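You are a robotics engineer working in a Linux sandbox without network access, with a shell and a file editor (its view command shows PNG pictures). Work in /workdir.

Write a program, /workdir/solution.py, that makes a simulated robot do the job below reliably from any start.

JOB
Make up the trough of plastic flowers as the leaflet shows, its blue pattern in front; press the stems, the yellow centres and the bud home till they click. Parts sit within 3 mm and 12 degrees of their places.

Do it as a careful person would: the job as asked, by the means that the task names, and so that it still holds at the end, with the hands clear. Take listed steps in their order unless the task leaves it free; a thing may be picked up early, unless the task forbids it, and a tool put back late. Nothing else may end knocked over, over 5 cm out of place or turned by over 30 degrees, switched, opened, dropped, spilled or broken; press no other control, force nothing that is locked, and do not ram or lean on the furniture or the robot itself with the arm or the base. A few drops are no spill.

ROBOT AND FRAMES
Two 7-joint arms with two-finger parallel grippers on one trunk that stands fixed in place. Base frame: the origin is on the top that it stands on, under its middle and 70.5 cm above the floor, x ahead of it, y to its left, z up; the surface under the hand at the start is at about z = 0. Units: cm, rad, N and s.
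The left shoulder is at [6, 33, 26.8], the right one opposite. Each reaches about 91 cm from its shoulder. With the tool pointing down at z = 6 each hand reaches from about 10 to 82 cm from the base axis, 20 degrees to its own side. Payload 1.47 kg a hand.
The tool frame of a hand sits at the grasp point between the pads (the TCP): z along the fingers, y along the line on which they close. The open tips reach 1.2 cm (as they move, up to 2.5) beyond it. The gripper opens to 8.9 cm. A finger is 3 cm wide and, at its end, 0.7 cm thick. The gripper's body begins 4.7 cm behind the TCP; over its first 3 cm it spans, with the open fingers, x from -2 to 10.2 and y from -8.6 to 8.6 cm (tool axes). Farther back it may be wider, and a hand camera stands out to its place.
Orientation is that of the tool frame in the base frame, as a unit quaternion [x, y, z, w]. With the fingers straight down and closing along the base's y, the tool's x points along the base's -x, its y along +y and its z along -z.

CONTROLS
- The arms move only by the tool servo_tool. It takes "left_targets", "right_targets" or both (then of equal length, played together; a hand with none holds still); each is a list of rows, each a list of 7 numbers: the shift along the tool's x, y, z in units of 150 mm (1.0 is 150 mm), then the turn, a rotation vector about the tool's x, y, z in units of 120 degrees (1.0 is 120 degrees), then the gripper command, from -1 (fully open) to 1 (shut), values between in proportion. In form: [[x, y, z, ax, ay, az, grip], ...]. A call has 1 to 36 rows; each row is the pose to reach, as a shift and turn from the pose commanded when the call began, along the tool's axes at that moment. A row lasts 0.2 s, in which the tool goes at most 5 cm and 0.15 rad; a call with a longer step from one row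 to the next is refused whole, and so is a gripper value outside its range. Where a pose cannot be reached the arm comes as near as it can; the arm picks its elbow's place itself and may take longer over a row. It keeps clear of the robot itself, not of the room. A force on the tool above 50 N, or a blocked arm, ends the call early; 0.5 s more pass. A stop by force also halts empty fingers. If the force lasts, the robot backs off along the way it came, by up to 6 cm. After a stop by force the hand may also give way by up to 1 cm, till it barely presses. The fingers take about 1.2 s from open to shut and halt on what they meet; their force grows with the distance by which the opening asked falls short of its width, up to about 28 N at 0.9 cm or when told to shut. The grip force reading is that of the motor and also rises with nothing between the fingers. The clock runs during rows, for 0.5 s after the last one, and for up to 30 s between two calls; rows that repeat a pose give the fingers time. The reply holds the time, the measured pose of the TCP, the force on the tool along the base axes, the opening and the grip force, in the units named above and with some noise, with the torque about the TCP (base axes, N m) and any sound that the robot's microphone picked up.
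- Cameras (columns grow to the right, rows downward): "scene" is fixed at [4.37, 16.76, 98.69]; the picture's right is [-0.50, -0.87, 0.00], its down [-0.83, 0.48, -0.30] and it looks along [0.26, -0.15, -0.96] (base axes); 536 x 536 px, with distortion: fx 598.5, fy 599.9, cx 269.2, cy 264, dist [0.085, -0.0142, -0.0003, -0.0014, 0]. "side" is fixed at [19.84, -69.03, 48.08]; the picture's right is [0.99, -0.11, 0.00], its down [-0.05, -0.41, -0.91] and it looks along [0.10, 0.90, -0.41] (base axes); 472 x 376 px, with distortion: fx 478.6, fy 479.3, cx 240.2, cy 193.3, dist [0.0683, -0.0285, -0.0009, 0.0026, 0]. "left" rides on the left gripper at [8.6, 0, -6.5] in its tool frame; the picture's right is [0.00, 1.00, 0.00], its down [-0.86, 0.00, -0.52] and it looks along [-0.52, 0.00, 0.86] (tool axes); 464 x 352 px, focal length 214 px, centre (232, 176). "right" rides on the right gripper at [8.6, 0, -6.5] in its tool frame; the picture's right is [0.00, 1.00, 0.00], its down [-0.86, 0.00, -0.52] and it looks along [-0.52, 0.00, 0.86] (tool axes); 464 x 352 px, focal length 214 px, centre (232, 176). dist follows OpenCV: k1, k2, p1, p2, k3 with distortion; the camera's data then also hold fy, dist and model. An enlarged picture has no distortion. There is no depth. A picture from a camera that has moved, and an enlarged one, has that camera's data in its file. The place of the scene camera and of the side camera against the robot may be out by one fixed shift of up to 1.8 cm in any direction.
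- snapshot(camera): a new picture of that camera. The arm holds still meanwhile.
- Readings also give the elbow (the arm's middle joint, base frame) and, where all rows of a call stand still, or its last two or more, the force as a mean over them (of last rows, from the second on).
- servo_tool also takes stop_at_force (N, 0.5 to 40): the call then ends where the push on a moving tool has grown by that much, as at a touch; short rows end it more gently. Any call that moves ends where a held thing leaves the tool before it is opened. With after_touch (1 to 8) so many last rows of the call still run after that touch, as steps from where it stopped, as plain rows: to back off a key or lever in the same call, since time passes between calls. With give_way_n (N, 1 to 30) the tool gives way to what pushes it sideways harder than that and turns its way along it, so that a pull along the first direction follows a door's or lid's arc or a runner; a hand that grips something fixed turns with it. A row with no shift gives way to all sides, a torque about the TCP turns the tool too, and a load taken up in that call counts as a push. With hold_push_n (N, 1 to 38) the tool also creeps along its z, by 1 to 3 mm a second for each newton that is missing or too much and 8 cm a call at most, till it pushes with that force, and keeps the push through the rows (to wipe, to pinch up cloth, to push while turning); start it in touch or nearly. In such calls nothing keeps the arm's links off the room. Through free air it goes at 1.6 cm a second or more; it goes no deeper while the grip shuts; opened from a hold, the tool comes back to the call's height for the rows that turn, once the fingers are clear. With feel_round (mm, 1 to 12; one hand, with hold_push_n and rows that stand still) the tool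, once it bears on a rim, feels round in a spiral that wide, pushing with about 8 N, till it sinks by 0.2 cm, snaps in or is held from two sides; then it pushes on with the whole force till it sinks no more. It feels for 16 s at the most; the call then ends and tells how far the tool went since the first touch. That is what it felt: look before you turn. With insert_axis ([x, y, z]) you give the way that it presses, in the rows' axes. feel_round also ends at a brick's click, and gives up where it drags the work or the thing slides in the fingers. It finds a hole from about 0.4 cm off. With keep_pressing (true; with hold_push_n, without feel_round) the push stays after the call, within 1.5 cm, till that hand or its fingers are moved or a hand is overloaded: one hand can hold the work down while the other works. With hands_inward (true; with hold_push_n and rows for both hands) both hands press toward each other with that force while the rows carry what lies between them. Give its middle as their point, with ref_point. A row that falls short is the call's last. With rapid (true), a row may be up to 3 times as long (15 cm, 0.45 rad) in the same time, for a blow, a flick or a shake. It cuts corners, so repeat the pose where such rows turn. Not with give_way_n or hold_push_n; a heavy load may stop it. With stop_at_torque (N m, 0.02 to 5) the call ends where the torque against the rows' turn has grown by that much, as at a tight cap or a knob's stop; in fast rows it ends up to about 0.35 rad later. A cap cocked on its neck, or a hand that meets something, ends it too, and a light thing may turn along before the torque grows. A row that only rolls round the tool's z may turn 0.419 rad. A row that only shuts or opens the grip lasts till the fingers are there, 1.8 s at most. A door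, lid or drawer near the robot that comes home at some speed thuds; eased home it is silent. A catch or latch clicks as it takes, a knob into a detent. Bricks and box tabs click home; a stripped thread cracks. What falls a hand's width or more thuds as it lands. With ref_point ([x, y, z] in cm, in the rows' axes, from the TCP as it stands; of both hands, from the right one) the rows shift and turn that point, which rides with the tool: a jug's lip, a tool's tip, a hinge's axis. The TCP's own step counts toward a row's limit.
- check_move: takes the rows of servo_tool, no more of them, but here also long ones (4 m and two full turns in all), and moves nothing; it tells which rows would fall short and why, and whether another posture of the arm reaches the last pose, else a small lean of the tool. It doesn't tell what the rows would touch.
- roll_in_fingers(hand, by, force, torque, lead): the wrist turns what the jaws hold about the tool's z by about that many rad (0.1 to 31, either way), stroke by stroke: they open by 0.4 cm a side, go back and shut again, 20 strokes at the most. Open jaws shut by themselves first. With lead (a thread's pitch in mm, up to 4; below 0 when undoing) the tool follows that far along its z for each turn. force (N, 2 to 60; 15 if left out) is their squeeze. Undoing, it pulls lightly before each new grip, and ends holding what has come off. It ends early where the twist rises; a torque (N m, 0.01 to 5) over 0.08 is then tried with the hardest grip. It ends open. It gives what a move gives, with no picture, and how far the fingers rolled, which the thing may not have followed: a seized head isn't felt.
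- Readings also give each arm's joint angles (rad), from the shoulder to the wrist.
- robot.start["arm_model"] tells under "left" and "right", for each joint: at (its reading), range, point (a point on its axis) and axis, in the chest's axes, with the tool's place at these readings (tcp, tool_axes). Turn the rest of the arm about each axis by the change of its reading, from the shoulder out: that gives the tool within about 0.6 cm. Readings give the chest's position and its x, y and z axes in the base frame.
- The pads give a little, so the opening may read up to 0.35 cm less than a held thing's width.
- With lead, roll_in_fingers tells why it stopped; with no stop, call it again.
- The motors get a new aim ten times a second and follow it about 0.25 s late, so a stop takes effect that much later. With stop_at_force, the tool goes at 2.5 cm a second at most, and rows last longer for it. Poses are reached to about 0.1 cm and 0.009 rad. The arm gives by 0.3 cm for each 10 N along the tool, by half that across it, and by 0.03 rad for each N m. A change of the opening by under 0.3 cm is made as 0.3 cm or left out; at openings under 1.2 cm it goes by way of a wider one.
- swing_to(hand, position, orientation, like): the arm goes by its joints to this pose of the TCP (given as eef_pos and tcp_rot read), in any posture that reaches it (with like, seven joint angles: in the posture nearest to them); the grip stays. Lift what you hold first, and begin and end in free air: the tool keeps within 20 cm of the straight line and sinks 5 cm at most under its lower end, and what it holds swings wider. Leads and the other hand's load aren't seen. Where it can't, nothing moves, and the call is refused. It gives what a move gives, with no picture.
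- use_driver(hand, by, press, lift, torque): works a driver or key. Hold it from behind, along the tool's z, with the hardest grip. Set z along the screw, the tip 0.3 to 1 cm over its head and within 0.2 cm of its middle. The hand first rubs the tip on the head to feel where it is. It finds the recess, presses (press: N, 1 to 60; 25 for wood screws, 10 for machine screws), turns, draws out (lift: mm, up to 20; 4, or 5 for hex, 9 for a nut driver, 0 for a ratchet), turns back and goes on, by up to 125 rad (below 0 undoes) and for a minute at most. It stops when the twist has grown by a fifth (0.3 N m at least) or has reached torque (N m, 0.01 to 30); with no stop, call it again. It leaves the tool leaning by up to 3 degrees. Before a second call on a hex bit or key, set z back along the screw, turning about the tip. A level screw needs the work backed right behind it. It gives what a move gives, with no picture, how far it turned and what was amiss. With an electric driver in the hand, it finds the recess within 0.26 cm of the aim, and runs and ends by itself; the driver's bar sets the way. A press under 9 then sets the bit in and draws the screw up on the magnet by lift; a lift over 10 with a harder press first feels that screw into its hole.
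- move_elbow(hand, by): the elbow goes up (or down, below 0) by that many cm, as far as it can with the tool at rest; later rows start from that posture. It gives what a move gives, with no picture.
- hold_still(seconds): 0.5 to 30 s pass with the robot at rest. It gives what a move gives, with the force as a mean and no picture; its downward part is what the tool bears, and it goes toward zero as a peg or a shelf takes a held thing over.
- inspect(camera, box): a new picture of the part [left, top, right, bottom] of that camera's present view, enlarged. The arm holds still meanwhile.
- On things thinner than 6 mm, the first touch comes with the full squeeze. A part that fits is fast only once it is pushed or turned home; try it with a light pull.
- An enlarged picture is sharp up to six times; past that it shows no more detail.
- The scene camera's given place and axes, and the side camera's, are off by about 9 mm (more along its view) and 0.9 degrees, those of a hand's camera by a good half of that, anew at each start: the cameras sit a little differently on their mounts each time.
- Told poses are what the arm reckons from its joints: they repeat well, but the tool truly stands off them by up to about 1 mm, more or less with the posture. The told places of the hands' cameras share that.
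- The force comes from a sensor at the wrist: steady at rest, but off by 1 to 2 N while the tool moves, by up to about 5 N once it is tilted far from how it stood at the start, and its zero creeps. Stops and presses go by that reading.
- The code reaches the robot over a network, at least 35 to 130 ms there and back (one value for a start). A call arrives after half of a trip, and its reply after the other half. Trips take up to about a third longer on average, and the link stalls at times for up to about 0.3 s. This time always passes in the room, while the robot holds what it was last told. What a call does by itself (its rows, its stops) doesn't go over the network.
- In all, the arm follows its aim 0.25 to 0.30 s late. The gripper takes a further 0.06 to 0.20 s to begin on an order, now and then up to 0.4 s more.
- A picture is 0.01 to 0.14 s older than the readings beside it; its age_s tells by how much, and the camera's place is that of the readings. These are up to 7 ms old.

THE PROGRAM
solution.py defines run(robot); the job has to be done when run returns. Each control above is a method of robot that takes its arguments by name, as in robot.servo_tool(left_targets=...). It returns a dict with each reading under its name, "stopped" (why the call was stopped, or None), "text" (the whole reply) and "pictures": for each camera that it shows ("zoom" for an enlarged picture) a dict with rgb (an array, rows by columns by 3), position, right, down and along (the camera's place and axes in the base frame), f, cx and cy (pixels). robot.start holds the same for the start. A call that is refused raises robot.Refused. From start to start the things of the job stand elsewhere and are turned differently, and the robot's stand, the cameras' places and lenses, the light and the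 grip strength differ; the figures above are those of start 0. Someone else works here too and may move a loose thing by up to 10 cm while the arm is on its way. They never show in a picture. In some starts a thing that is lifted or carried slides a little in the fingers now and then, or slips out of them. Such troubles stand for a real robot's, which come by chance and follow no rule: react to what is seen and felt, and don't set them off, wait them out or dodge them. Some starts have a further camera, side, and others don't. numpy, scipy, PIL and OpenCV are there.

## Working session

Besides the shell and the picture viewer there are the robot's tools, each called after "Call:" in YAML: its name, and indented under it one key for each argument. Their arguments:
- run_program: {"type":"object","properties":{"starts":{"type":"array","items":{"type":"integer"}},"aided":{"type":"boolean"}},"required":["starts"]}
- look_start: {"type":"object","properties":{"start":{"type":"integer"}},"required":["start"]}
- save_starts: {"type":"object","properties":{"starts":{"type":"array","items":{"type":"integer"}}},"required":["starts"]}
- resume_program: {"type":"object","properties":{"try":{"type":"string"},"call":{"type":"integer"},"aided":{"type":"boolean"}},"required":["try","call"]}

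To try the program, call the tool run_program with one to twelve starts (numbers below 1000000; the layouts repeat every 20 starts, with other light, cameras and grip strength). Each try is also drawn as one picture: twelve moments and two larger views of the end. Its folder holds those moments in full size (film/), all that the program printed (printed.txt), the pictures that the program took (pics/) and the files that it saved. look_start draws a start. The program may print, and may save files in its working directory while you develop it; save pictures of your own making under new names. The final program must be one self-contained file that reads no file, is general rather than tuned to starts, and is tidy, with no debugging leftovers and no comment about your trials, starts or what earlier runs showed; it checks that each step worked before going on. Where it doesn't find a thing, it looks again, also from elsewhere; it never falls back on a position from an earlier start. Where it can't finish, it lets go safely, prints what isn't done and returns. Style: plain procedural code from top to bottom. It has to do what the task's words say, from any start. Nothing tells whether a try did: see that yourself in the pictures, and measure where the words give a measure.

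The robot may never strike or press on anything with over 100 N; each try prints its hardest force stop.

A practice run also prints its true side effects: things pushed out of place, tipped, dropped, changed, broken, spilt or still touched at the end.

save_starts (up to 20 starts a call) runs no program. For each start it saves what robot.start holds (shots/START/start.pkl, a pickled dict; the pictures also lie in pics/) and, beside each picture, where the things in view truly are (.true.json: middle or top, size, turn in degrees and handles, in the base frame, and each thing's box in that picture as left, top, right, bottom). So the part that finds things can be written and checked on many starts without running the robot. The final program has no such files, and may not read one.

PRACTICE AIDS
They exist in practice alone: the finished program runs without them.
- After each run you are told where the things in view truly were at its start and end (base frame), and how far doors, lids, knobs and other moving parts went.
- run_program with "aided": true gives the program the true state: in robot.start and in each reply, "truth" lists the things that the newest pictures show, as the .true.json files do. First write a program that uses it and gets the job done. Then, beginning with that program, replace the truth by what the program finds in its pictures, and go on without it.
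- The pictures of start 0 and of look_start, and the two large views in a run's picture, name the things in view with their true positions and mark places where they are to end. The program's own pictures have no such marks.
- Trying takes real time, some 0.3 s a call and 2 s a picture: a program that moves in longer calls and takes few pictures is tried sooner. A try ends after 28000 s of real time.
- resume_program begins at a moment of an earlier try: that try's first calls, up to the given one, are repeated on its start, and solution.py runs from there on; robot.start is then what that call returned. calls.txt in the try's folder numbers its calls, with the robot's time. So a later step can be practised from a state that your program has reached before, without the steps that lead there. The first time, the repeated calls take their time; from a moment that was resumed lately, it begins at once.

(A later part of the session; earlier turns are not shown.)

```bash
cd /workdir; wc -l src/* dev/*; cat src/00_head.py src/10_arms.py src/20_mesh.py src/25_shapes.py
```

```text
      75 src/00_head.py
     126 src/10_arms.py
      73 src/20_mesh.py
      48 src/25_shapes.py
     237 src/30_move.py
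     258 src/40_see.py
     170 src/50_survey.py
     166 src/55_find.py
      44 dev/ba.py
      98 dev/base.py
       9 dev/c0.py
       3 dev/cal0.npy
       1 dev/calyx.npy
      21 dev/det.py
      30 dev/dry.py
      25 dev/hull.py
      37 dev/kin0.py
      45 dev/kin1.py
       1 dev/large.npy
       1 dev/leaf.npy
      50 dev/lib.py
      22 dev/log.py
   12032 dev/m0.png
   12173 dev/m1.png
      15 dev/mk.py
       2 dev/mkx.sh
      15 dev/ml.py
     163 dev/mock.py
      12 dev/mont.py
      28 dev/pfit.py
      63 dev/plan0.py
      34 dev/q.py
      31 dev/rect.py
      52 dev/shapefit.py
       7 dev/shapes0.py
       2 dev/small.npy
      10 dev/t1.py
      30 dev/t2.py
      22 dev/t3.py
      35 dev/t4.py
      29 dev/t5.py
      22 dev/t6.py
      33 dev/t7.py
      23 dev/t8.py
       7 dev/t9.py
       9 dev/tr.py
    7178 dev/v.png
   11222 dev/v2.png
    6349 dev/v_calyx.png
    3175 dev/v_leaf.png
    9649 dev/v_small.png
      44 dev/x.py
   64006 total
"""Make up the trough of plastic flowers as the leaflet shows.

Units are cm, N and degrees (joint angles in rad). A pose is a 4 x 4 matrix.
The file runs from the bottom layer up: poses, the arms, the shapes of the
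parts, clearance and moves, seeing, handling, and last the job itself.
"""
import cv2
import numpy as np
from scipy import ndimage
from scipy.optimize import least_squares, linear_sum_assignment
from scipy.spatial import cKDTree
from scipy.spatial.distance import cdist
from scipy.spatial.transform import Rotation

HANDS = ('left', 'right')
UP = np.array([0., 0., 1.])
NOW = {}      # the robot, its latest readings and the place of the bench
ARMS = {}     # per hand: joints, camera mount, opening and load
THINGS = []   # what has been found: dicts with kind, colour and pose


class Trouble(Exception):
    """A step did not work out; the caller may try it anew."""


# ---------------------------------------------------------------- poses

def frame(place=(0, 0, 0), axes=np.eye(3)):
    pose = np.eye(4)
    pose[:3, :3], pose[:3, 3] = axes, place
    return pose


def turned(axis, degrees):
    return frame(axes=Rotation.from_euler(axis, degrees, degrees=True).as_matrix())


def shifted(pose, by):
    return frame(pose[:3, 3] + by, pose[:3, :3])


def inv(pose):
    return frame(-pose[:3, :3].T @ pose[:3, 3], pose[:3, :3].T)


def carry(pose, points):
    return np.asarray(points, float) @ pose[:3, :3].T + pose[:3, 3]


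def unit(vectors):
    return vectors / (np.linalg.norm(vectors, axis=-1, keepdims=True) + 1e-12)


def apart(a, b):
    """Distance and angle between two poses."""
    step = inv(a) @ b
    return np.linalg.norm(step[:3, 3]), np.degrees(Rotation.from_matrix(step[:3, :3]).magnitude())


def tilt(pose):
    return np.degrees(np.arccos(np.clip(pose[2, 2], -1, 1)))


def heading(pose):
    return np.degrees(np.arctan2(pose[1, 0] - pose[0, 1], pose[0, 0] + pose[1, 1]))


def wrapped(degrees, period=360.):
    return (degrees + period / 2) % period - period / 2


def downward(yaw, lean=0., roll=0.):
    """Tool pointing down with its camera toward yaw; lean raises the camera."""
    return turned('z', yaw) @ turned('x', 180) @ turned('y', lean) @ turned('x', roll)


# ---------------------------------------------------------------- the arms

UPPER_ARM = np.array([5.25, 0, 29.3])
FOREARM = np.array([-7.75, 0, 34.25])
WRIST = np.array([-7.6, 0, 24.68])
WIDEST = 8.9


def about_z(angle):
    c, s, o = np.cos(angle), np.sin(angle), np.zeros(len(angle))
    return np.stack([c, -s, o, s, c, o, o, o, o + 1], -1).reshape(-1, 3, 3)


def about_y(angle):
    c, s, o = np.cos(angle), np.sin(angle), np.zeros(len(angle))
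    return np.stack([c, o, s, o, o + 1, o, -s, o, c], -1).reshape(-1, 3, 3)


def read_arms(start):
    for hand in HANDS:
        model = start['arm_model'][hand]
        back, signs = np.eye(3), []
        for axis, at, k in zip(model['axis'], model['at'], (2, 1, 2, 1, 2, 1, 2)):
            signs.append(np.sign((back @ axis)[k]))
            back = back @ Rotation.from_rotvec(-at * unit(np.array(axis))).as_matrix()
        ARMS[hand] = dict(
            signs=np.array(signs), range=np.array(model['range']),
            shoulder=np.array(model['point'][0]) + start['chest position'],
            roll=np.radians(heading(back @ np.array(model['tool_axes']).T)),
            gap=start[hand + '_finger_gap'], load=None, mount=np.eye(4))


def links(hand, joints):
    """Origins and axes of the seven links, for each row of joint angles."""
    arm = ARMS[hand]
    t = np.atleast_2d(joints) * arm['signs']
    axes = [about_z(t[:, 0])]
    for k in range(1, 6):
        axes.append(axes[-1] @ (about_y if k % 2 else about_z)(t[:, k]))
    axes.append(axes[-1] @ about_z(t[:, 6] + arm['roll']))
    shoulder = np.tile(arm['shoulder'], (len(t), 1))
    elbow = shoulder + axes[2] @ UPPER_ARM
    wrist = elbow + axes[3] @ FOREARM
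    origins = [shoulder, shoulder, elbow, elbow, wrist, wrist, wrist + axes[5] @ WRIST]
    return np.stack(origins, 1), np.stack(axes, 1)


def tool_at(hand, joints):
    origins, axes = links(hand, joints)
    return frame(origins[0, 6], axes[0, 6])


def postures(hand, pose, count=240):
    """Joint angles that give this tool pose, sampled along the last joint."""
    arm = ARMS[hand]
    t7 = np.linspace(-3.0, 3.0, count)
    sixth = pose[:3, :3] @ about_z(-t7 - arm['roll'])
    line = pose[:3, 3] - sixth @ WRIST - arm['shoulder']
    span = np.linalg.norm(line, axis=1)
    a, b = np.linalg.norm(UPPER_ARM), np.linalg.norm(FOREARM)
    bend = (span ** 2 - a ** 2 - b ** 2) / (2 * a * b)
    t4 = np.arctan2(*UPPER_ARM[::2]) - np.arctan2(*FOREARM[::2]) + np.arccos(np.clip(bend, -1, 1))
    chord = UPPER_ARM + about_y(t4) @ FOREARM
    slant = np.arctan2(chord[:, 0], chord[:, 2])
    aim = about_z(np.arctan2(line[:, 1], line[:, 0])) @ about_y(np.arccos(line[:, 2] / span))
    y = np.einsum('nji,nj->ni', aim, sixth[:, :, 1])
    swivel = -np.cos(t4 - slant) * y[:, 2] / (np.sin(t4 - slant) * np.hypot(y[:, 0], y[:, 1]) + 1e-12)
    found = []
    for side in (1, -1):
        psi = np.arctan2(y[:, 1], y[:, 0]) + side * np.arccos(np.clip(swivel, -1, 1))
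        third = aim @ about_z(psi) @ about_y(-slant)
        rest = np.swapaxes(third @ about_y(t4), 1, 2) @ sixth
        t5, t6 = np.arctan2(-rest[:, 0, 1], rest[:, 1, 1]), np.arctan2(-rest[:, 2, 0], rest[:, 2, 2])
        for s in (1, -1):
            t1 = np.arctan2(s * third[:, 1, 2], s * third[:, 0, 2])
            t2 = s * np.arccos(np.clip(third[:, 2, 2], -1, 1))
            t3 = np.arctan2(s * third[:, 2, 1], -s * third[:, 2, 0])
            joints = np.stack([t1, t2, t3, t4, t5, t6, t7], 1) * arm['signs']
            inside = ((joints > arm['range'][:, 0] + 0.1) & (joints < arm['range'][:, 1] - 0.1)).all(1)
            found.append(joints[inside & (abs(bend) < 0.985) & (abs(swivel) < 1)])
    return np.concatenate(found)


def tip_reach(gap):
    """How far the finger tips stand beyond the tool point at this opening."""
    return np.sqrt(5.5 ** 2 - (gap / 2 - 0.9) ** 2) - 3.0


def chain(points, radius):
    """Balls (x, y, z, r) along a broken line."""
    balls = [[*points[0], radius]]
        count = int(np.ceil(np.linalg.norm(np.subtract(b, a)) / radius))
        balls += [[*p, radius] for p in np.linspace(a, b, count + 1)[1:]]
    return balls


ARM_HULL = [
    (1, chain([(0, 0, 0), (0, -8, 0), (0, -8, 9), (0, 0, 13), (0, 0, 20)], 5.5)),
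    (2, chain([(-5.25, 0, -9), (-3, -5, -4), (0, -6, 0)], 5.5)),
    (3, chain([(0, 6, 0), (-7.75, 3, 3), (-7.75, 0, 16)], 6.0)),
    (4, chain([(0, 0, -18), (0, 8, -9), (0, 8, 0), (0, -2, 0)], 4.8)),
    (5, chain([(0, 0, 0), (-7.6, 0, 0)], 5.3) + chain([(-7.6, 0, 4), (-7.6, 0, 9)], 4.6))]
ARM_LINK = np.array([k for k, balls in ARM_HULL for _ in balls])
ARM_BALLS = np.array([ball for _, balls in ARM_HULL for ball in balls], float)


def hand_balls(gap):
    """The gripper, its fingers and its camera as balls in the tool frame."""
    tip, y = tip_reach(gap), gap / 2
    half = chain([(x, y + 0.35, tip - z) for x, z in ((-1.15, 3.7), (-1.15, 0.36), (1.15, 0.36), (1.15, 3.7))], 0.36)
    half += chain([(0, y + 0.7, tip - 1.3), (0, y + 0.7, tip - 3.7)], 0.7)
    for x in (-0.6, 0.6):
        half += chain([(x, y + 1.3, tip - 4.9), (x, y + 2.8, tip - 6.0), (x / 3, 4.1 + 0.36 * gap, tip - 7.0)], 1.3)
        half += [[x, 1.1, -6.7, 2.2], [x, 3.3, -6.7, 2.2]]
    half += [[0, 0.7, -9.5, 3.4], [0, 2.2, -9.5, 3.4], [0, 1.5, -13, 4.0]]
    middle = [[-4.2, 0, -9, 2.3], [-4.2, 0, -11.3, 2.3], [8.9, 0, -7.0, 2.3], [6.2, 0, -10.2, 1.4]]
    return np.vstack([half, np.array(half) * [1, -1, 1, 1], middle])


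def arm_points(hand, joints):
    origins, axes = links(hand, joints)
    centres = ARM_BALLS[:, :3] * [1, 1 if hand == 'left' else -1, 1]
    return origins[:, ARM_LINK] + np.einsum('nkij,kj->nki', axes[:, ARM_LINK], centres)


# ---------------------------------------------------------------- shapes

def grid_faces(rows, columns, closed):
    index = np.arange(rows * columns).reshape(rows, columns)
    if closed:
        index = np.c_[index, index[:, 0]]
    a, b, c, d = (part.ravel() for part in (index[:-1, :-1], index[:-1, 1:], index[1:, 1:], index[1:, :-1]))
    return np.r_[np.c_[a, b, c], np.c_[a, c, d]]


def lathe(profile, sides=20):
    """A round piece from (radius, height) pairs."""
    angles = np.arange(sides) * 2 * np.pi / sides
    points = [(r * np.cos(a), r * np.sin(a), z) for r, z in profile for a in angles]
    return [(np.array(points), grid_faces(len(profile), sides, True))]


def slab(profile, corner, pose=np.eye(4)):
    """A box-like piece with cut corners from (half length, half width, height) rings."""
    points = []
    for x, y, z in profile:
        cut = min(corner, x / 2, y / 2)
        half = [(x, y - cut, z), (x - cut, y, z), (cut - x, y, z), (-x, y - cut, z)]
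        points += half + [(-u, -v, w) for u, v, w in half]
    return [(carry(pose, points), grid_faces(len(profile), 8, True))]


def brick(x, y, low, high, corner=0.02, pose=np.eye(4)):
    return slab([(0.01, 0.01, low), (x, y, low), (x, y, high), (0.01, 0.01, high)], corner, pose)


def hub(radius, height):
    return lathe([(0.01, 0), (radius, 0), (radius, height), (0.01, height)])


def petals(count, ribs):
    """A ring of petals. A rib is radius, height, half width, and how far its ends lie in and up."""
    points = [(r - inward * a * a, half * a, z + rise * a * a)
              for r, z, half, inward, rise in ribs for a in np.linspace(-1, 1, 5)]
    return [(carry(turned('z', 360 * k / count), points), grid_faces(len(ribs), 5, False)) for k in range(count)]


def thinned(points, step):
    return points[np.unique(np.round(points / step), axis=0, return_index=True)[1]]


def surface(pieces, step):
    """Points all over the pieces, about a step apart."""
    cloud = []
    for points, faces in pieces:
        for a, b, c in points[faces]:
            n, m, o = (int(np.linalg.norm(side) / step) + 2 for side in (a - b, b - c, c - a))
            a, b, c = (a, b, c) if n <= min(m, o) else (b, c, a) if m <= o else (c, a, b)
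            cloud.append(np.linspace(np.linspace(a, b, min(n, m, o)), c, max(n, m, o)).reshape(-1, 3))
    return thinned(np.vstack(cloud), step)


def shape(pieces, unseen=(), step=0.22, **facts):
    """Join pieces to one mesh. Unseen pieces have another colour: they only take up room."""
    starts = np.cumsum([0] + [len(points) for points, _ in pieces])
    points = np.vstack([points for points, _ in pieces])
    faces = np.vstack([faces + start for (_, faces), start in zip(pieces, starts)])
    sides = {}
    for k, face in enumerate(faces):
        for a, b in zip(face, np.roll(face, 1)):
            sides.setdefault((min(a, b), max(a, b)), []).append(k)
    cloud = surface([*pieces, *unseen], step)
    middle = np.array([0, 0, (cloud[:, 2].min() + cloud[:, 2].max()) / 2])
    return dict(pieces=pieces, points=points, faces=faces, edges=np.array(list(sides)), cloud=cloud, middle=middle,
                beside=np.array([(pair[0], pair[-1]) for pair in sides.values()]), height=cloud[:, 2].max(),
                radius=np.linalg.norm(cloud - middle, axis=1).max(), **facts)


FOOT = [(0.01, 0), (0.38, 0), (0.49, 0.15), (0.49, 3.7)]
COLLAR = 4.06
PIN = 3.65
SOIL = 6.2
ROUND = 15
RODS = ('short', 'medium', 'long', 'bud')
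HOLES = np.array([[-7.5, 0, SOIL], [0, 0, SOIL], [7.5, 0, SOIL], [4.0, 2.4, SOIL]])


def stem(length):
    shaft = [(0.7, 3.85), (0.7, COLLAR), (0.42, COLLAR), (0.42, length - PIN)]
    pin = [(0.26, length - PIN), (0.26, length - 0.12), (0.19, length), (0.01, length)]
    return shape(lathe(FOOT + shaft + pin, 14), period=ROUND)


def pads(gap):
    """The ends of the fingers in the tool frame."""
    pieces = []
    for side in (0, 180):
        pose = turned('z', side) @ frame([0.06 * (1 - side / 90), gap / 2, tip_reach(gap) - 2.03]) @ turned('x', -90)
        pieces += brick(1.5, 1.95, 0, 0.2, 0.28, pose) + brick(1.5, 2.06, 0.2, 0.7, 0.18, pose) + brick(0.72, 1.3, 0.7, 1.39, 0.35, pose)
    return shape(pieces)


SHAPES = dict(
    board=shape(brick(14.5, 27, 0, 0.8, pose=frame([3, 0, 0])), step=2),
    rack=shape(brick(2, 9.5, 0, 3)),
    trough=shape(slab([(10.4, 3.75, 0), (10.75, 4.1, 6.8), (10.4, 3.75, 6.8), (10.4, 3.75, SOIL), (0.01, 0.01, SOIL)], 0.6), period=360),
    short=stem(11.8), medium=stem(14.8), long=stem(17.8),
    bud=shape(lathe(FOOT + [(0.36, 3.7), (0.36, 14.8), (0.75, 15.33), (0.8, 15.93), (0.01, 15.93)], 14),
              lathe([(0.8, 15.93), (0.98, 16.64), (0.81, 17.62), (0.19, 18.54), (0.01, 18.54)]), period=ROUND),
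    leaf=shape(hub(0.79, 1.37) + petals(2, [
        [0.66, 0.52, 0.21, 0.02, -0.11], [1.21, 0.92, 0.94, -0.11, 0.12], [1.73, 1.18, 1.15, -0.03, 0.18],
        [2.35, 1.45, 1.09, 0.05, 0.2], [3.01, 1.62, 0.72, 0.09, 0.12], [3.61, 1.53, 0.12, 0.02, 0.03]]), period=180),
    calyx=shape(hub(0.8, 1.16) + petals(5, [
        [0.56, 0.66, 0.11, 0.04, 0.05], [0.92, 0.78, 0.41, -0.07, 0.09], [1.19, 0.88, 0.47, -0.04, 0.05],
        [1.5, 0.99, 0.42, -0.05, 0], [1.79, 1.02, 0.3, 0.08, 0.01]]), period=72),
    large=shape(hub(0.61, 0.6) + petals(6, [
        [0.55, 0.22, 0.3, 0.08, 0], [1.61, 0.48, 0.84, 0.15, -0.04], [2.49, 0.73, 1.22, 0.39, -0.11],
        [2.67, 1.01, 1.39, 0.38, -0.06], [2.82, 1.63, 1.18, 0.2, -0.09], [2.94, 2.06, 0.84, 0.12, 0.03],
        [3.0, 2.27, 0.43, 0.06, 0.01]]), period=60),
    small=shape(hub(0.61, 0.6) + petals(5, [
        [0.55, 0.2, 0.33, 0.11, 0], [1.29, 0.35, 0.78, 0.24, -0.03], [1.72, 0.45, 1.05, 0.35, -0.04],
        [1.85, 0.83, 1.14, 0.35, -0.09], [1.98, 1.43, 0.92, 0.26, 0.1], [2.04, 1.78, 0.65, 0.11, -0.07],
        [2.06, 1.86, 0.28, 0.05, 0.01]]), period=72),
    centre=shape(lathe([(0.01, 0), (0.805, 0), (0.805, 1.57), (0.4, 1.99), (0.01, 1.99)]), period=ROUND))
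```

```bash
cd /workdir; cat src/30_move.py src/40_see.py
```

```text
# ---------------------------------------------------------------- clearance

BOARD_TOP = 0.8
# A zone is the pose of its middle and its half sizes. Those of the furniture are given from
# the bench frame, which lies on the table under the trough's place on the board.
FURNITURE = [
    (frame([2.45, 46.75, 0]) @ turned('z', -9.4), (11, 16.8, 41.5)),   # trolley
    (frame([26.75, 52.5, 0]) @ turned('z', 4), (8.8, 20.3, 110)),      # shelves
    (frame([6, -45, 0]), (17, 15.5, 7.5)),                             # mallet and box
    (frame([38.5, -53.5, 0]), (21.5, 16.5, 30)),                       # cans and bottle
    (frame([30.1, 2, 11.1]) @ turned('y', 27), (5, 21.2, 15.5))]       # leaflet
BOARD = (frame([3, 0, 0]), (14.5, 27, BOARD_TOP))
TABLE = (frame([45, 15, -5]), (55, 105, 5))
POST = (frame([0.25, 0, 0]), (8.25, 6, 110))
FREE_AIR = 1.2


def on_bench(zones):
    return [(NOW['bench'] @ pose, half) for pose, half in zones]


def points_of(things):
    return np.vstack([carry(thing['pose'], SHAPES[thing['kind']]['cloud']) for thing in things] + [[0, 0, -99]])


def all_but(*things):
    """The things that stand about, less these and less what a hand holds."""
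    left_out = [*things, *(ARMS[hand]['load'] for hand in HANDS)]
    return [thing for thing in THINGS if not any(thing is other for other in left_out)]


def surroundings(hand, things, parked=False):
    """All that this hand's arm has to keep off: zones, points of things, the robot."""
    other = HANDS[hand == 'left']
    joints = ARMS[other]['park'] if parked else joints_now(other)
    balls = hand_balls(WIDEST)[::4]
    robot = [np.c_[arm_points(other, joints)[0], ARM_BALLS[:, 3]],
             np.c_[carry(tool_at(other, joints), balls[:, :3]), balls[:, 3] + 1.5]]
    for x, y, z in (ARMS[h]['shoulder'] for h in HANDS):
        robot.append(chain([(x, y, -2), (x, y, 0)], 6.6) + chain([(x, y, 4), (x, y, z - 6)], 5.0))
    return dict(zones=on_bench(FURNITURE + [BOARD] + NOW['unknown']) + [TABLE, POST], things=cKDTree(points_of(things)),
                robot=np.vstack(robot), others=len(robot[0]) + len(robot[1]))


def room_at(points, radii, around, robot, enough=4.0):
    """Least gap between each set of balls and the surroundings, as far as it matters."""
    flat = points.reshape(-1, 3)
    gap = around['things'].query(flat, distance_upper_bound=enough + radii.max())[0]
    gap = np.minimum(gap, (cdist(flat, robot[:, :3]) - robot[:, 3]).min(1))
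    for pose, half in around['zones']:
        gap = np.minimum(gap, np.linalg.norm(np.maximum(abs(carry(inv(pose), flat)) - half, 0), axis=1))
    return np.minimum((gap.reshape(points.shape[:2]) - radii).min(1), enough)


def hand_room(poses, balls, around):
    poses = np.asarray(poses)
    points = np.einsum('nij,kj->nki', poses[:, :3, :3], balls[:, :3]) + poses[:, None, :3, 3]
    return room_at(points, balls[:, 3], around, around['robot'])


def arm_room(hand, joints, around):
    """Least gap of the arm to its surroundings and to itself, for each row of joint angles."""
    points, far = arm_points(hand, joints), ARM_LINK >= 4
    room = np.minimum(room_at(points[:, far], ARM_BALLS[far, 3], around, around['robot']),
                      room_at(points[:, ~far], ARM_BALLS[~far, 3], around, around['robot'][:around['others']]))
    origins, axes = links(hand, joints)
    ends = origins[:, 6, None] + np.einsum('nij,kj->nki', axes[:, 6], [[0, 0, -2], [0, 0, -9], [8.9, 0, -7]])
    ends, radii = np.concatenate([ends, points[:, far]], 1), np.r_[3, 4.5, 2, ARM_BALLS[far, 3]]
    own = np.linalg.norm(ends[:, :, None] - points[:, None, ARM_LINK == 1], axis=3) - radii[:, None] - 7.0
    return np.minimum(room, own.min((1, 2)))


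def load_balls(thing, grasp):
    """Balls round a thing that is held; grasp is its pose in the tool frame."""
    cloud = thinned(SHAPES[thing['kind']]['cloud'], 0.7 + 0.8 * (thing['kind'] == 'trough'))
    return np.c_[carry(grasp, cloud), np.full(len(cloud), 0.1)]


def carried_balls(hand):
    arm = ARMS[hand]
    balls = hand_balls(NOW['read'][hand + '_finger_gap'])
    return balls if arm['load'] is None else np.vstack([balls, load_balls(arm['load'], arm['load']['grasp'])])


def best_postures(hand, poses, around):
    """Postures for the first pose, best first, from which the arm can follow all the poses; and their costs."""
    first = joints = postures(hand, poses[0], 120)
    room, strain = np.full(len(first), 9.), np.zeros(len(first))
    for k, pose in enumerate(poses):
        following = postures(hand, pose, 480) if k else first
        if not len(following) or not (room > 0.5).any():
            return first[:0], strain[:0]
        steps = cdist(joints, following)
        joints = following[steps.argmin(1)]
        room = np.where(steps.min(1) < 0.9, np.minimum(room, arm_room(hand, joints, around)), -1)
        spare = np.minimum(joints - ARMS[hand]['range'][:, 0], ARMS[hand]['range'][:, 1] - joints)
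        strain = np.maximum(strain, 6 * np.maximum(0.45 - spare, 0).sum(1) + 2 * steps.min(1))
    cost = (1.5 * np.maximum(4 - room, 0) + strain + abs(first[:, 2]) + 0.6 * abs(first[:, 4])
            + 0.15 * abs(first - joints_now(hand)).sum(1))
    ranks = [k for k in np.argsort(cost) if room[k] > 0.5]
    return first[ranks], cost[ranks]


def find_way(hand, goal, around):
    """Postures that lead to the goal along straight, clear lines of the joints."""
    start, balls = joints_now(hand), carried_balls(hand)

    def room(joints):
        origins, axes = links(hand, joints)
        poses = np.concatenate([axes[:, 6], origins[:, 6, :, None]], 2)
        return np.minimum(arm_room(hand, joints, around), hand_room(poses, balls, around)), origins[:, 6]

    ends = np.minimum(room(np.array([start, goal]))[0] - 0.25, FREE_AIR)

    def clear(a, b):
        count = int(np.ceil(abs((b - a) * [6, 6, 4, 4, 3, 3, 1.5]).max() * 5)) + 2
        for share in (np.linspace(0, 1, 7), np.linspace(0, 1, count)):
            joints = a + (b - a) * share[:, None]
            need = np.minimum(2.0, np.minimum(ends[0] + 6 * abs(joints - start).max(1), ends[1] + 6 * abs(joints - goal).max(1)))
            gap, path = room(joints)
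            stray = np.linalg.norm(path - (path[0] + (path[-1] - path[0]) * share[:, None]), axis=1).max()
            if (gap < need).any() or stray > 15 or path[:, 2].min() < path[[0, -1], 2].min() - 3.5:
                return False
        return True

    if clear(start, goal):
        return [goal]
    chance = np.random.default_rng(0)
    stops = [start + (goal - start) * chance.choice([0, 0.25, 0.5, 0.75, 1], (240, 1))
             + chance.normal(0, 1, (240, 7)) * chance.uniform(0.1, 0.6, (240, 1))]
    for end in (start, goal):
        for by in ([0, 0, 7], [0, 0, 15], [0, 0, 25], [0, -8, 10], [-6, 0, 12], [0, -15, 20]):
            near = postures(hand, shifted(tool_at(hand, end), by))
            stops.append(near[np.argsort(abs(near - end).sum(1))[:1]])
    stops = np.vstack(stops)
    limits = ARMS[hand]['range']
    stops = stops[((stops > limits[:, 0] + 0.12) & (stops < limits[:, 1] - 0.12)).all(1) & (stops[:, 3] < 2.7)]
    stops = stops[room(stops)[0] > 2.5]
    stops = stops[np.argsort(np.linalg.norm(stops - start, axis=1) + np.linalg.norm(stops - goal, axis=1))]
    outs, ins = [], []
    for stop in stops:
        leaves, arrives = clear(start, stop), clear(stop, goal)
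        if leaves and arrives:
            return [stop, goal]
        outs += [stop] * leaves
        ins += [stop] * arrives
    pairs = sorted(((a, b) for a in outs for b in ins), key=lambda pair: np.linalg.norm(pair[0] - pair[1]))
    for a, b in pairs[:150]:
        if clear(a, b):
            return [a, b, goal]
    return []


# ---------------------------------------------------------------- moves

def order(control, **arguments):
    """Call one of the robot's controls and keep its readings."""
    try:
        reply = getattr(NOW['robot'], control)(**arguments)
    except NOW['robot'].Refused as refusal:
        raise Trouble(f'{control} was refused: {refusal}') from None
    if 'left_eef_pos' in reply:
        NOW['read'] = reply
    NOW['settled'] = control in ('hold_still', 'snapshot', 'inspect')
    return reply


def tool(hand):
    read = NOW['read']
    return frame(read[hand + '_eef_pos'], Rotation.from_quat(read[hand + '_tcp_rot']).as_matrix())


def joints_now(hand):
    return np.array(NOW['read'][hand + '_joint angles'], float)


def force(hand):
    return np.array(NOW['read'][hand + '_contact_force'], float)


def opening(hand):
    return NOW['read'][hand + '_finger_gap']


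def servo(hand, step, pace=3.0, rest=0, **options):
    """Move by a step given in the tool frame, at most pace cm a row, then rest some rows."""
    shift, turn = step[:3, 3], Rotation.from_matrix(step[:3, :3]).as_rotvec()
    count = int(np.clip(np.ceil(max(np.linalg.norm(shift) / pace, np.linalg.norm(turn) / 0.1)), 1, 36 - rest))
    grip = float(np.clip(1 - 2 * ARMS[hand]['gap'] / WIDEST, -1, 1))
    rows = [[*(shift * k / count / 15), *(turn * k / count / np.radians(120)), grip]
            for k in [*range(1, count + 1), *[count] * rest]]
    return order('servo_tool', **{hand + '_targets': np.array(rows).tolist()}, **options)


def slide(hand, by, **options):
    """Shift the tool by a vector given in the base frame."""
    return servo(hand, frame(tool(hand)[:3, :3].T @ by), **options)


def glide(hand, pose, **options):
    """Go straight to a pose nearby."""
    return servo(hand, inv(tool(hand)) @ pose, **options)


def set_gap(hand, gap):
    ARMS[hand]['gap'] = float(np.clip(gap, 0, WIDEST))
    return servo(hand, np.eye(4))


def swing(hand, goals):
    """Go through free air to the first of these postures that there is a way to."""
    for goal in goals[:48:8]:
        way = find_way(hand, goal, surroundings(hand, all_but()))
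        for joints in way:
            pose = tool_at(hand, joints)
            try:
                reply = order('swing_to', hand=hand, position=pose[:3, 3].tolist(), like=joints.tolist(),
                              orientation=Rotation.from_matrix(pose[:3, :3]).as_quat().tolist())
            except Trouble:
                break
            if reply['stopped'] or apart(tool(hand), pose)[0] > 1:
                raise Trouble(f'the {hand} arm was stopped on its way')
            if joints is way[-1]:
                return
    raise Trouble(f'there is no free way for the {hand} arm')


def park(hand):
    if abs(joints_now(hand) - ARMS[hand]['park']).max() > 0.3:
        swing(hand, [ARMS[hand]['park']])


def go_to(hand, poses):
    """Swing to the first pose, in a posture from which the arm can glide through the others."""
    swing(hand, best_postures(hand, poses, surroundings(hand, all_but()))[0])


# ---------------------------------------------------------------- seeing

LENS = frame([8.63, 0, -6.52]) @ turned('y', -31.15) @ turned('z', 90)
# Each colour is a stretch of (log red/green, log green/blue), from pale to deep.
HUES = [('green', (-0.17, 0.20), (-0.80, 1.00)), ('green', (-0.30, 0.27), (-1.00, 0.78)),
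        ('red', (0.55, 0.04), (1.50, -0.03)), ('pink', (0.27, -0.15), (1.30, -0.70)),
        ('orange', (0.33, 0.62), (0.85, 1.20)), ('yellow', (0.09, 0.72), (0.13, 1.60)),
        ('wood', (0.09, 0.20), (0.15, 0.42)), ('grey', (0.02, 0.00), (-0.08, 0.03)),
        ('room', (-0.20, 0.05), (-0.70, 0.22)), ('room', (-0.25, -0.08), (-1.40, -0.30))]
COLOURS = ('green', 'red', 'pink', 'orange', 'yellow')
WOOD = np.array([0.13, 0.28])


def chroma(rgb):
    logs = np.log(rgb + 10.)
    return logs[..., :2] - logs[..., 1:]


def colour_cast(rgb):
    """How far the board's colour in this picture lies from its usual one."""
    values = chroma(rgb[::3, ::3].astype(np.float32))[rgb[::3, ::3].max(2) > 50]
    middle = WOOD
    for _ in range(10):
        near = values[np.linalg.norm(values - middle, axis=1) < 0.13]
        if len(near) < 300:
            return np.zeros(2)
        middle = near.mean(0)
    return middle - WOOD


def likeness(view, colour):
    """For each pixel, from 0 to 1, how surely it has this colour."""
    if colour not in view['maps']:
        smooth = view['smooth']
        light = smooth.mean(2)
        usual = np.percentile(light[::4, ::4], 70)
        if colour == 'dark':
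            lead = (0.58 * usual - light) / (0.05 * usual + 1)
        else:
            values = chroma(smooth) - view['cast'].astype(np.float32)
            own, other = np.full((2, *light.shape), 9, np.float32)
            for name, pale, deep in HUES:
                x, y = values[..., 0] - pale[0], values[..., 1] - pale[1]
                dx, dy = deep[0] - pale[0], deep[1] - pale[1]
                share = np.clip((x * dx + y * dy) / (dx * dx + dy * dy), 0, 1)
                nearest = own if name == colour else other
                np.minimum(nearest, np.hypot(x - share * dx, y - share * dy), out=nearest)
            lead = np.minimum((other - own) / 0.035, (smooth.max(2) - 14) / 3)
        view['maps'][colour] = (0.5 + 0.5 * np.tanh(lead / 2)).astype(np.float32)
    return view['maps'][colour]


def as_view(picture, hand=None):
    told = frame(picture['position'], np.array([picture['right'], picture['down'], picture['along']]).T)
    if hand:
        axes = Rotation.from_matrix([tool(hand)[:3, :3], (told @ inv(LENS))[:3, :3]]).mean().as_matrix()
        told = frame(tool(hand)[:3, 3], axes) @ LENS
    return dict(hand=hand, told=told, f=picture['f'], centre=np.array([picture['cx'], picture['cy']]) - 0.5,
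                size=np.array(picture['rgb'].shape[1::-1]), maps={}, dist=picture.get('dist', (0, 0)),
                smooth=cv2.GaussianBlur(picture['rgb'].astype(np.float32), (0, 0), 0.9),
                cast=ARMS[hand]['cast'] if hand else colour_cast(picture['rgb']),
                gap=opening(hand) if hand else None)


def view_from(hand, pose):
    """The whole view that the hand's camera would have with the tool at this pose."""
    return dict(ARMS[hand]['view'], told=pose @ LENS, gap=opening(hand))


def look(hand, points=None, margin=1.0):
    """A new view from the hand's camera, enlarged to these points and a margin round them."""
    if not NOW['settled']:
        order('hold_still', seconds=0.5)
    if points is None:
        return as_view(order('snapshot', camera=hand)['pictures'][hand], hand)
    whole = view_from(hand, tool(hand))
    spots, depth = pixels(whole, points)
    spare = (margin * whole['f'] / depth)[:, None]
    low, high = np.clip((spots - spare).min(0), 0, whole['size']), np.clip((spots + spare).max(0), 0, whole['size'])
    half = whole['size'] * np.clip(((high - low) / whole['size']).max(), 1 / 6, 0.99) / 2
    middle = np.clip((low + high) / 2, half, whole['size'] - half)
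    box = np.round(np.r_[middle - half, middle + half]).astype(int).tolist()
    return as_view(order('inspect', camera=hand, box=box)['pictures']['zoom'], hand)


def eye(view):
    """The camera's true pose, from the told one and its measured seat on the hand."""
    return view['told'] @ ARMS[view['hand']]['mount'] if view['hand'] else view['told']


def tool_in(view):
    return view['told'] @ inv(LENS)


def in_tool(view):
    """The same view with the tool frame as its world, for what rides with the hand."""
    return dict(view, told=LENS)


def pixels(view, points):
    """Where points fall in a view, and their depth."""
    seen = carry(inv(eye(view)), points)
    depth = np.maximum(seen[..., 2], 0.5)
    flat = seen[..., :2] / depth[..., None]
    square = np.minimum((flat ** 2).sum(-1, keepdims=True), 2)
    return flat * (1 + view['dist'][0] * square + view['dist'][1] * square ** 2) * view['f'] + view['centre'], depth


def within(view, spots, border=0):
    return ((spots > border) & (spots < view['size'] - 1 - border)).all(-1)


def sample(image, spots):
    return cv2.remap(image, np.clip(spots, -9, 9999).astype(np.float32), None, cv2.INTER_LINEAR)


def silhouette(view, form, pose, scale=1.0):
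    spots = (pixels(view, carry(pose, form['points']))[0] + 0.5) * scale - 0.5
    mask = np.zeros((view['size'][::-1] * scale).astype(int), np.uint8)
    for corners in np.round(np.clip(spots, -2e4, 2e4) * 8).astype(np.int32)[form['faces']]:
        cv2.fillConvexPoly(mask, corners, 1, shift=3)
    return mask


def outline(view, form, pose, count=200):
    """Points of a shape that lie on its outline in a view, and the outward directions there."""
    spots = pixels(view, carry(pose, form['points']))[0]
    a, b, c = spots[form['faces']].transpose(1, 0, 2)
    facing = (b - a)[:, 0] * (c - a)[:, 1] > (b - a)[:, 1] * (c - a)[:, 0]
    one, two = form['beside'].T
    edges = form['edges'][(facing[one] != facing[two]) | (one == two)]
    lines = spots[edges[:, 1]] - spots[edges[:, 0]]
    ends = np.r_[0, np.cumsum(np.minimum(np.linalg.norm(lines, axis=1), 3000))]
    marks = np.arange(0.5, ends[-1], 2.5)
    k = np.searchsorted(ends, marks) - 1
    share = ((marks - ends[k]) / (ends[k + 1] - ends[k]))[:, None]
    points = form['points'][edges[k, 0]] * (1 - share) + form['points'][edges[k, 1]] * share
    spots, across = pixels(view, carry(pose, points))[0], unit(lines[k] @ [[0, 1], [-1, 0]])
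    keep = np.flatnonzero(within(view, spots, 7))
    mask = silhouette(view, form, pose)
    left, right = (mask[tuple(np.round(spots[keep] + s * across[keep]).astype(int).T[::-1])].astype(int) for s in (-2, 2))
    across[keep] *= (left - right)[:, None]
    keep = keep[left != right]
    keep = keep[np.linspace(0, len(keep) - 1, min(count, len(keep))).astype(int)]
    return points[keep], across[keep], edges[k[keep]], share[keep]


def finger_zones(gap):
    tip, y = tip_reach(gap), gap / 2
    zones = [(frame([0, 0, -12]), (3, 5.3, 7.7))]
    for side in (1, -1):
        zones += [(frame([0, side * (y + 0.35), tip - 2.05]), (1.56, 0.41, 2.11)),
                  (frame([0, side * (y + 1.0), tip - 2.4]), (0.81, 0.36, 1.76)),
                  (frame([0, side * (y + 2.2), tip - 7]), (2.15, 2.1, 3.15))]
    return zones


def in_sight(view, points, others=(), zones=(), fingers=True):
    """Which points the camera sees past its own fingers, the points of other things and zones."""
    spots, depth = pixels(view, points)
    free = within(view, spots, 1)
    if 'blind' in view:
        free[free] = view['blind'][tuple(spots[free].round().astype(int).T[::-1])] == 0
    if fingers and view['hand']:
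        zones = [*zones, *((tool_in(view) @ pose, half) for pose, half in finger_zones(view['gap']))]
    for pose, half in zones:
        origin = carry(inv(pose), eye(view)[:3, 3])
        rays = carry(inv(pose), points) - origin + 1e-9
        a, b = (-np.array(half) - origin) / rays, (half - origin) / rays
        enter, leave = np.minimum(a, b).max(-1), np.maximum(a, b).min(-1)
        free &= ~((enter < leave) & (enter < 1) & (leave > 0))
    if len(others) and free.any():
        cell = 0.15 * view['f'] / np.median(depth[free])
        near, theirs = pixels(view, others)
        shown = within(view, near, -cell)
        nearest = np.full((view['size'] / cell).astype(int) + 4, 999, np.float32)
        np.minimum.at(nearest, tuple((near[shown] / cell + 1).astype(int).T), theirs[shown])
        nearest = cv2.erode(nearest, np.ones((3, 3)))
        free[free] = nearest[tuple((spots[free] / cell + 1).astype(int).T)] > depth[free] - 0.2
    return free


def blind_to(view, things):
    """The same view without the places where these things are, be they in front or behind."""
    blind = np.zeros(view['size'][::-1], np.uint8)
    for thing in things:
        form = SHAPES[thing['kind']]
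        spot, depth = pixels(view, carry(thing['pose'], form['middle']))
        if depth > 3 and within(view, spot, -2 * form['radius'] * view['f'] / depth):
            width = 2 * int(0.22 * view['f'] / depth + 1.5) + 1
            blind |= cv2.dilate(silhouette(view, form, thing['pose']), np.ones((width, width)))
    return dict(view, blind=blind)


def find_edges(view, colour, spots, across, reach):
    """How far out from each spot the colour ends, in pixels, and whether it plainly does."""
    steps = np.arange(-reach - 5, reach + 6)
    line = spots[:, None] + steps[:, None] * across[:, None]
    aside = across[:, None] @ [[0, 1], [-1, 0]]
    shade = sum(sample(view['smooth'], line + s * aside) for s in (-1, 0, 1)) / 3
    slope = np.linalg.norm(np.gradient(np.sqrt(shade + 20), axis=1), axis=2)
    alike = ndimage.uniform_filter1d(sample(likeness(view, colour), line), 3, axis=1)
    drop = alike[:, 1:-9] - alike[:, 9:-1]
    peak = (slope[:, 5:-5] >= slope[:, 4:-6]) & (slope[:, 5:-5] >= slope[:, 6:-4])
    score = peak * np.sqrt(slope[:, 5:-5]) * (drop > 0.3) * drop * within(view, line[:, 5:-5], 5) / (1 + (steps[5:-5] / reach) ** 2)
    rows, best = np.arange(len(spots)), score.argmax(1)
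    before, at, after = (slope[rows, best + 5 + s] for s in (-1, 0, 1))
    return best - reach + np.clip((after - before) / (2 * (2 * at - before - after) + 1e-6), -0.5, 0.5), score.max(1) > 0


def nudged(pose, change):
    return pose @ frame(change[:3], Rotation.from_rotvec(change[3:]).as_matrix())


def fit(form, colour, pose, views, others=(), doubt=(1, 1, 1, 20, 20, 20), reaches=(0.7, 0.5, 0.3, 0.2, 0.12, 0.08),
        fingers=True, pivot=None):
    """Move a shape till its outline lies on the edges of its colour in all the views.

    doubt is how far off the given pose may be along and about the axes of the pivot, a frame
    on the shape. Returns the pose and the share of the visible outline that was found.
    """
    pivot = frame(form['middle']) if pivot is None else pivot
    start, change, drift = pose @ pivot, np.zeros(6), np.zeros((len(views), 2))
    prior = 1 / np.r_[doubt[:3], np.radians(doubt[3:]), [0.025] * drift.size] ** 2
    found = 0.
    for reach in reaches:
        placed = nudged(start, change)
        rows, gaps, weights, good, total = [], [], [], 0, 0
        for k, view in enumerate(views):
            points, across = outline(view, form, placed @ inv(pivot))[:2]
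            points = carry(inv(pivot), points)
            free = in_sight(view, carry(placed, points), others, fingers=fingers)
            points, across = points[free], across[free]
            if len(points) < 8:
                continue
            spots, depth = pixels(view, carry(placed, points))
            size = depth / view['f']
            gap, plain = find_edges(view, colour, spots + drift[k] / size[:, None], across, int(np.clip(reach / size.mean(), 2, 70)))
            row = np.zeros((len(points), len(prior)))
            for j, step in enumerate(np.eye(6) * 1e-4):
                row[:, j] = ((pixels(view, carry(nudged(start, change + step), points))[0] - spots) * across).sum(1) * size / 1e-4
            row[:, 6 + 2 * k:8 + 2 * k] = across
            rows.append(row[plain])
            gaps.append((gap * size)[plain])
            weights.append(np.full(plain.sum(), 40 / max(len(points), 60) / (0.012 + 0.2 * size.mean()) ** 2))
            good += (plain & (abs(gap) * size < 0.04 + size)).sum()
            total += len(points)
        if not total or sum(map(len, gaps)) < 8:
            return pose, 0.
        rows, gaps, weights = np.vstack(rows), np.concatenate(gaps), np.concatenate(weights)
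        step, state = np.zeros(len(prior)), np.r_[change, drift.ravel()]
        for width in reach * np.array([0.6, 0.4, 0.25, 0.2]):
            trust = weights / (1 + ((gaps - rows @ step) / width) ** 2) ** 2
            step = np.linalg.solve(rows.T * trust @ rows + np.diag(prior), rows.T * trust @ gaps - prior * state)
        change, drift, found = change + step[:6], drift + step[6:].reshape(-1, 2), good / total
    return nudged(start, change) @ inv(pivot), found
```

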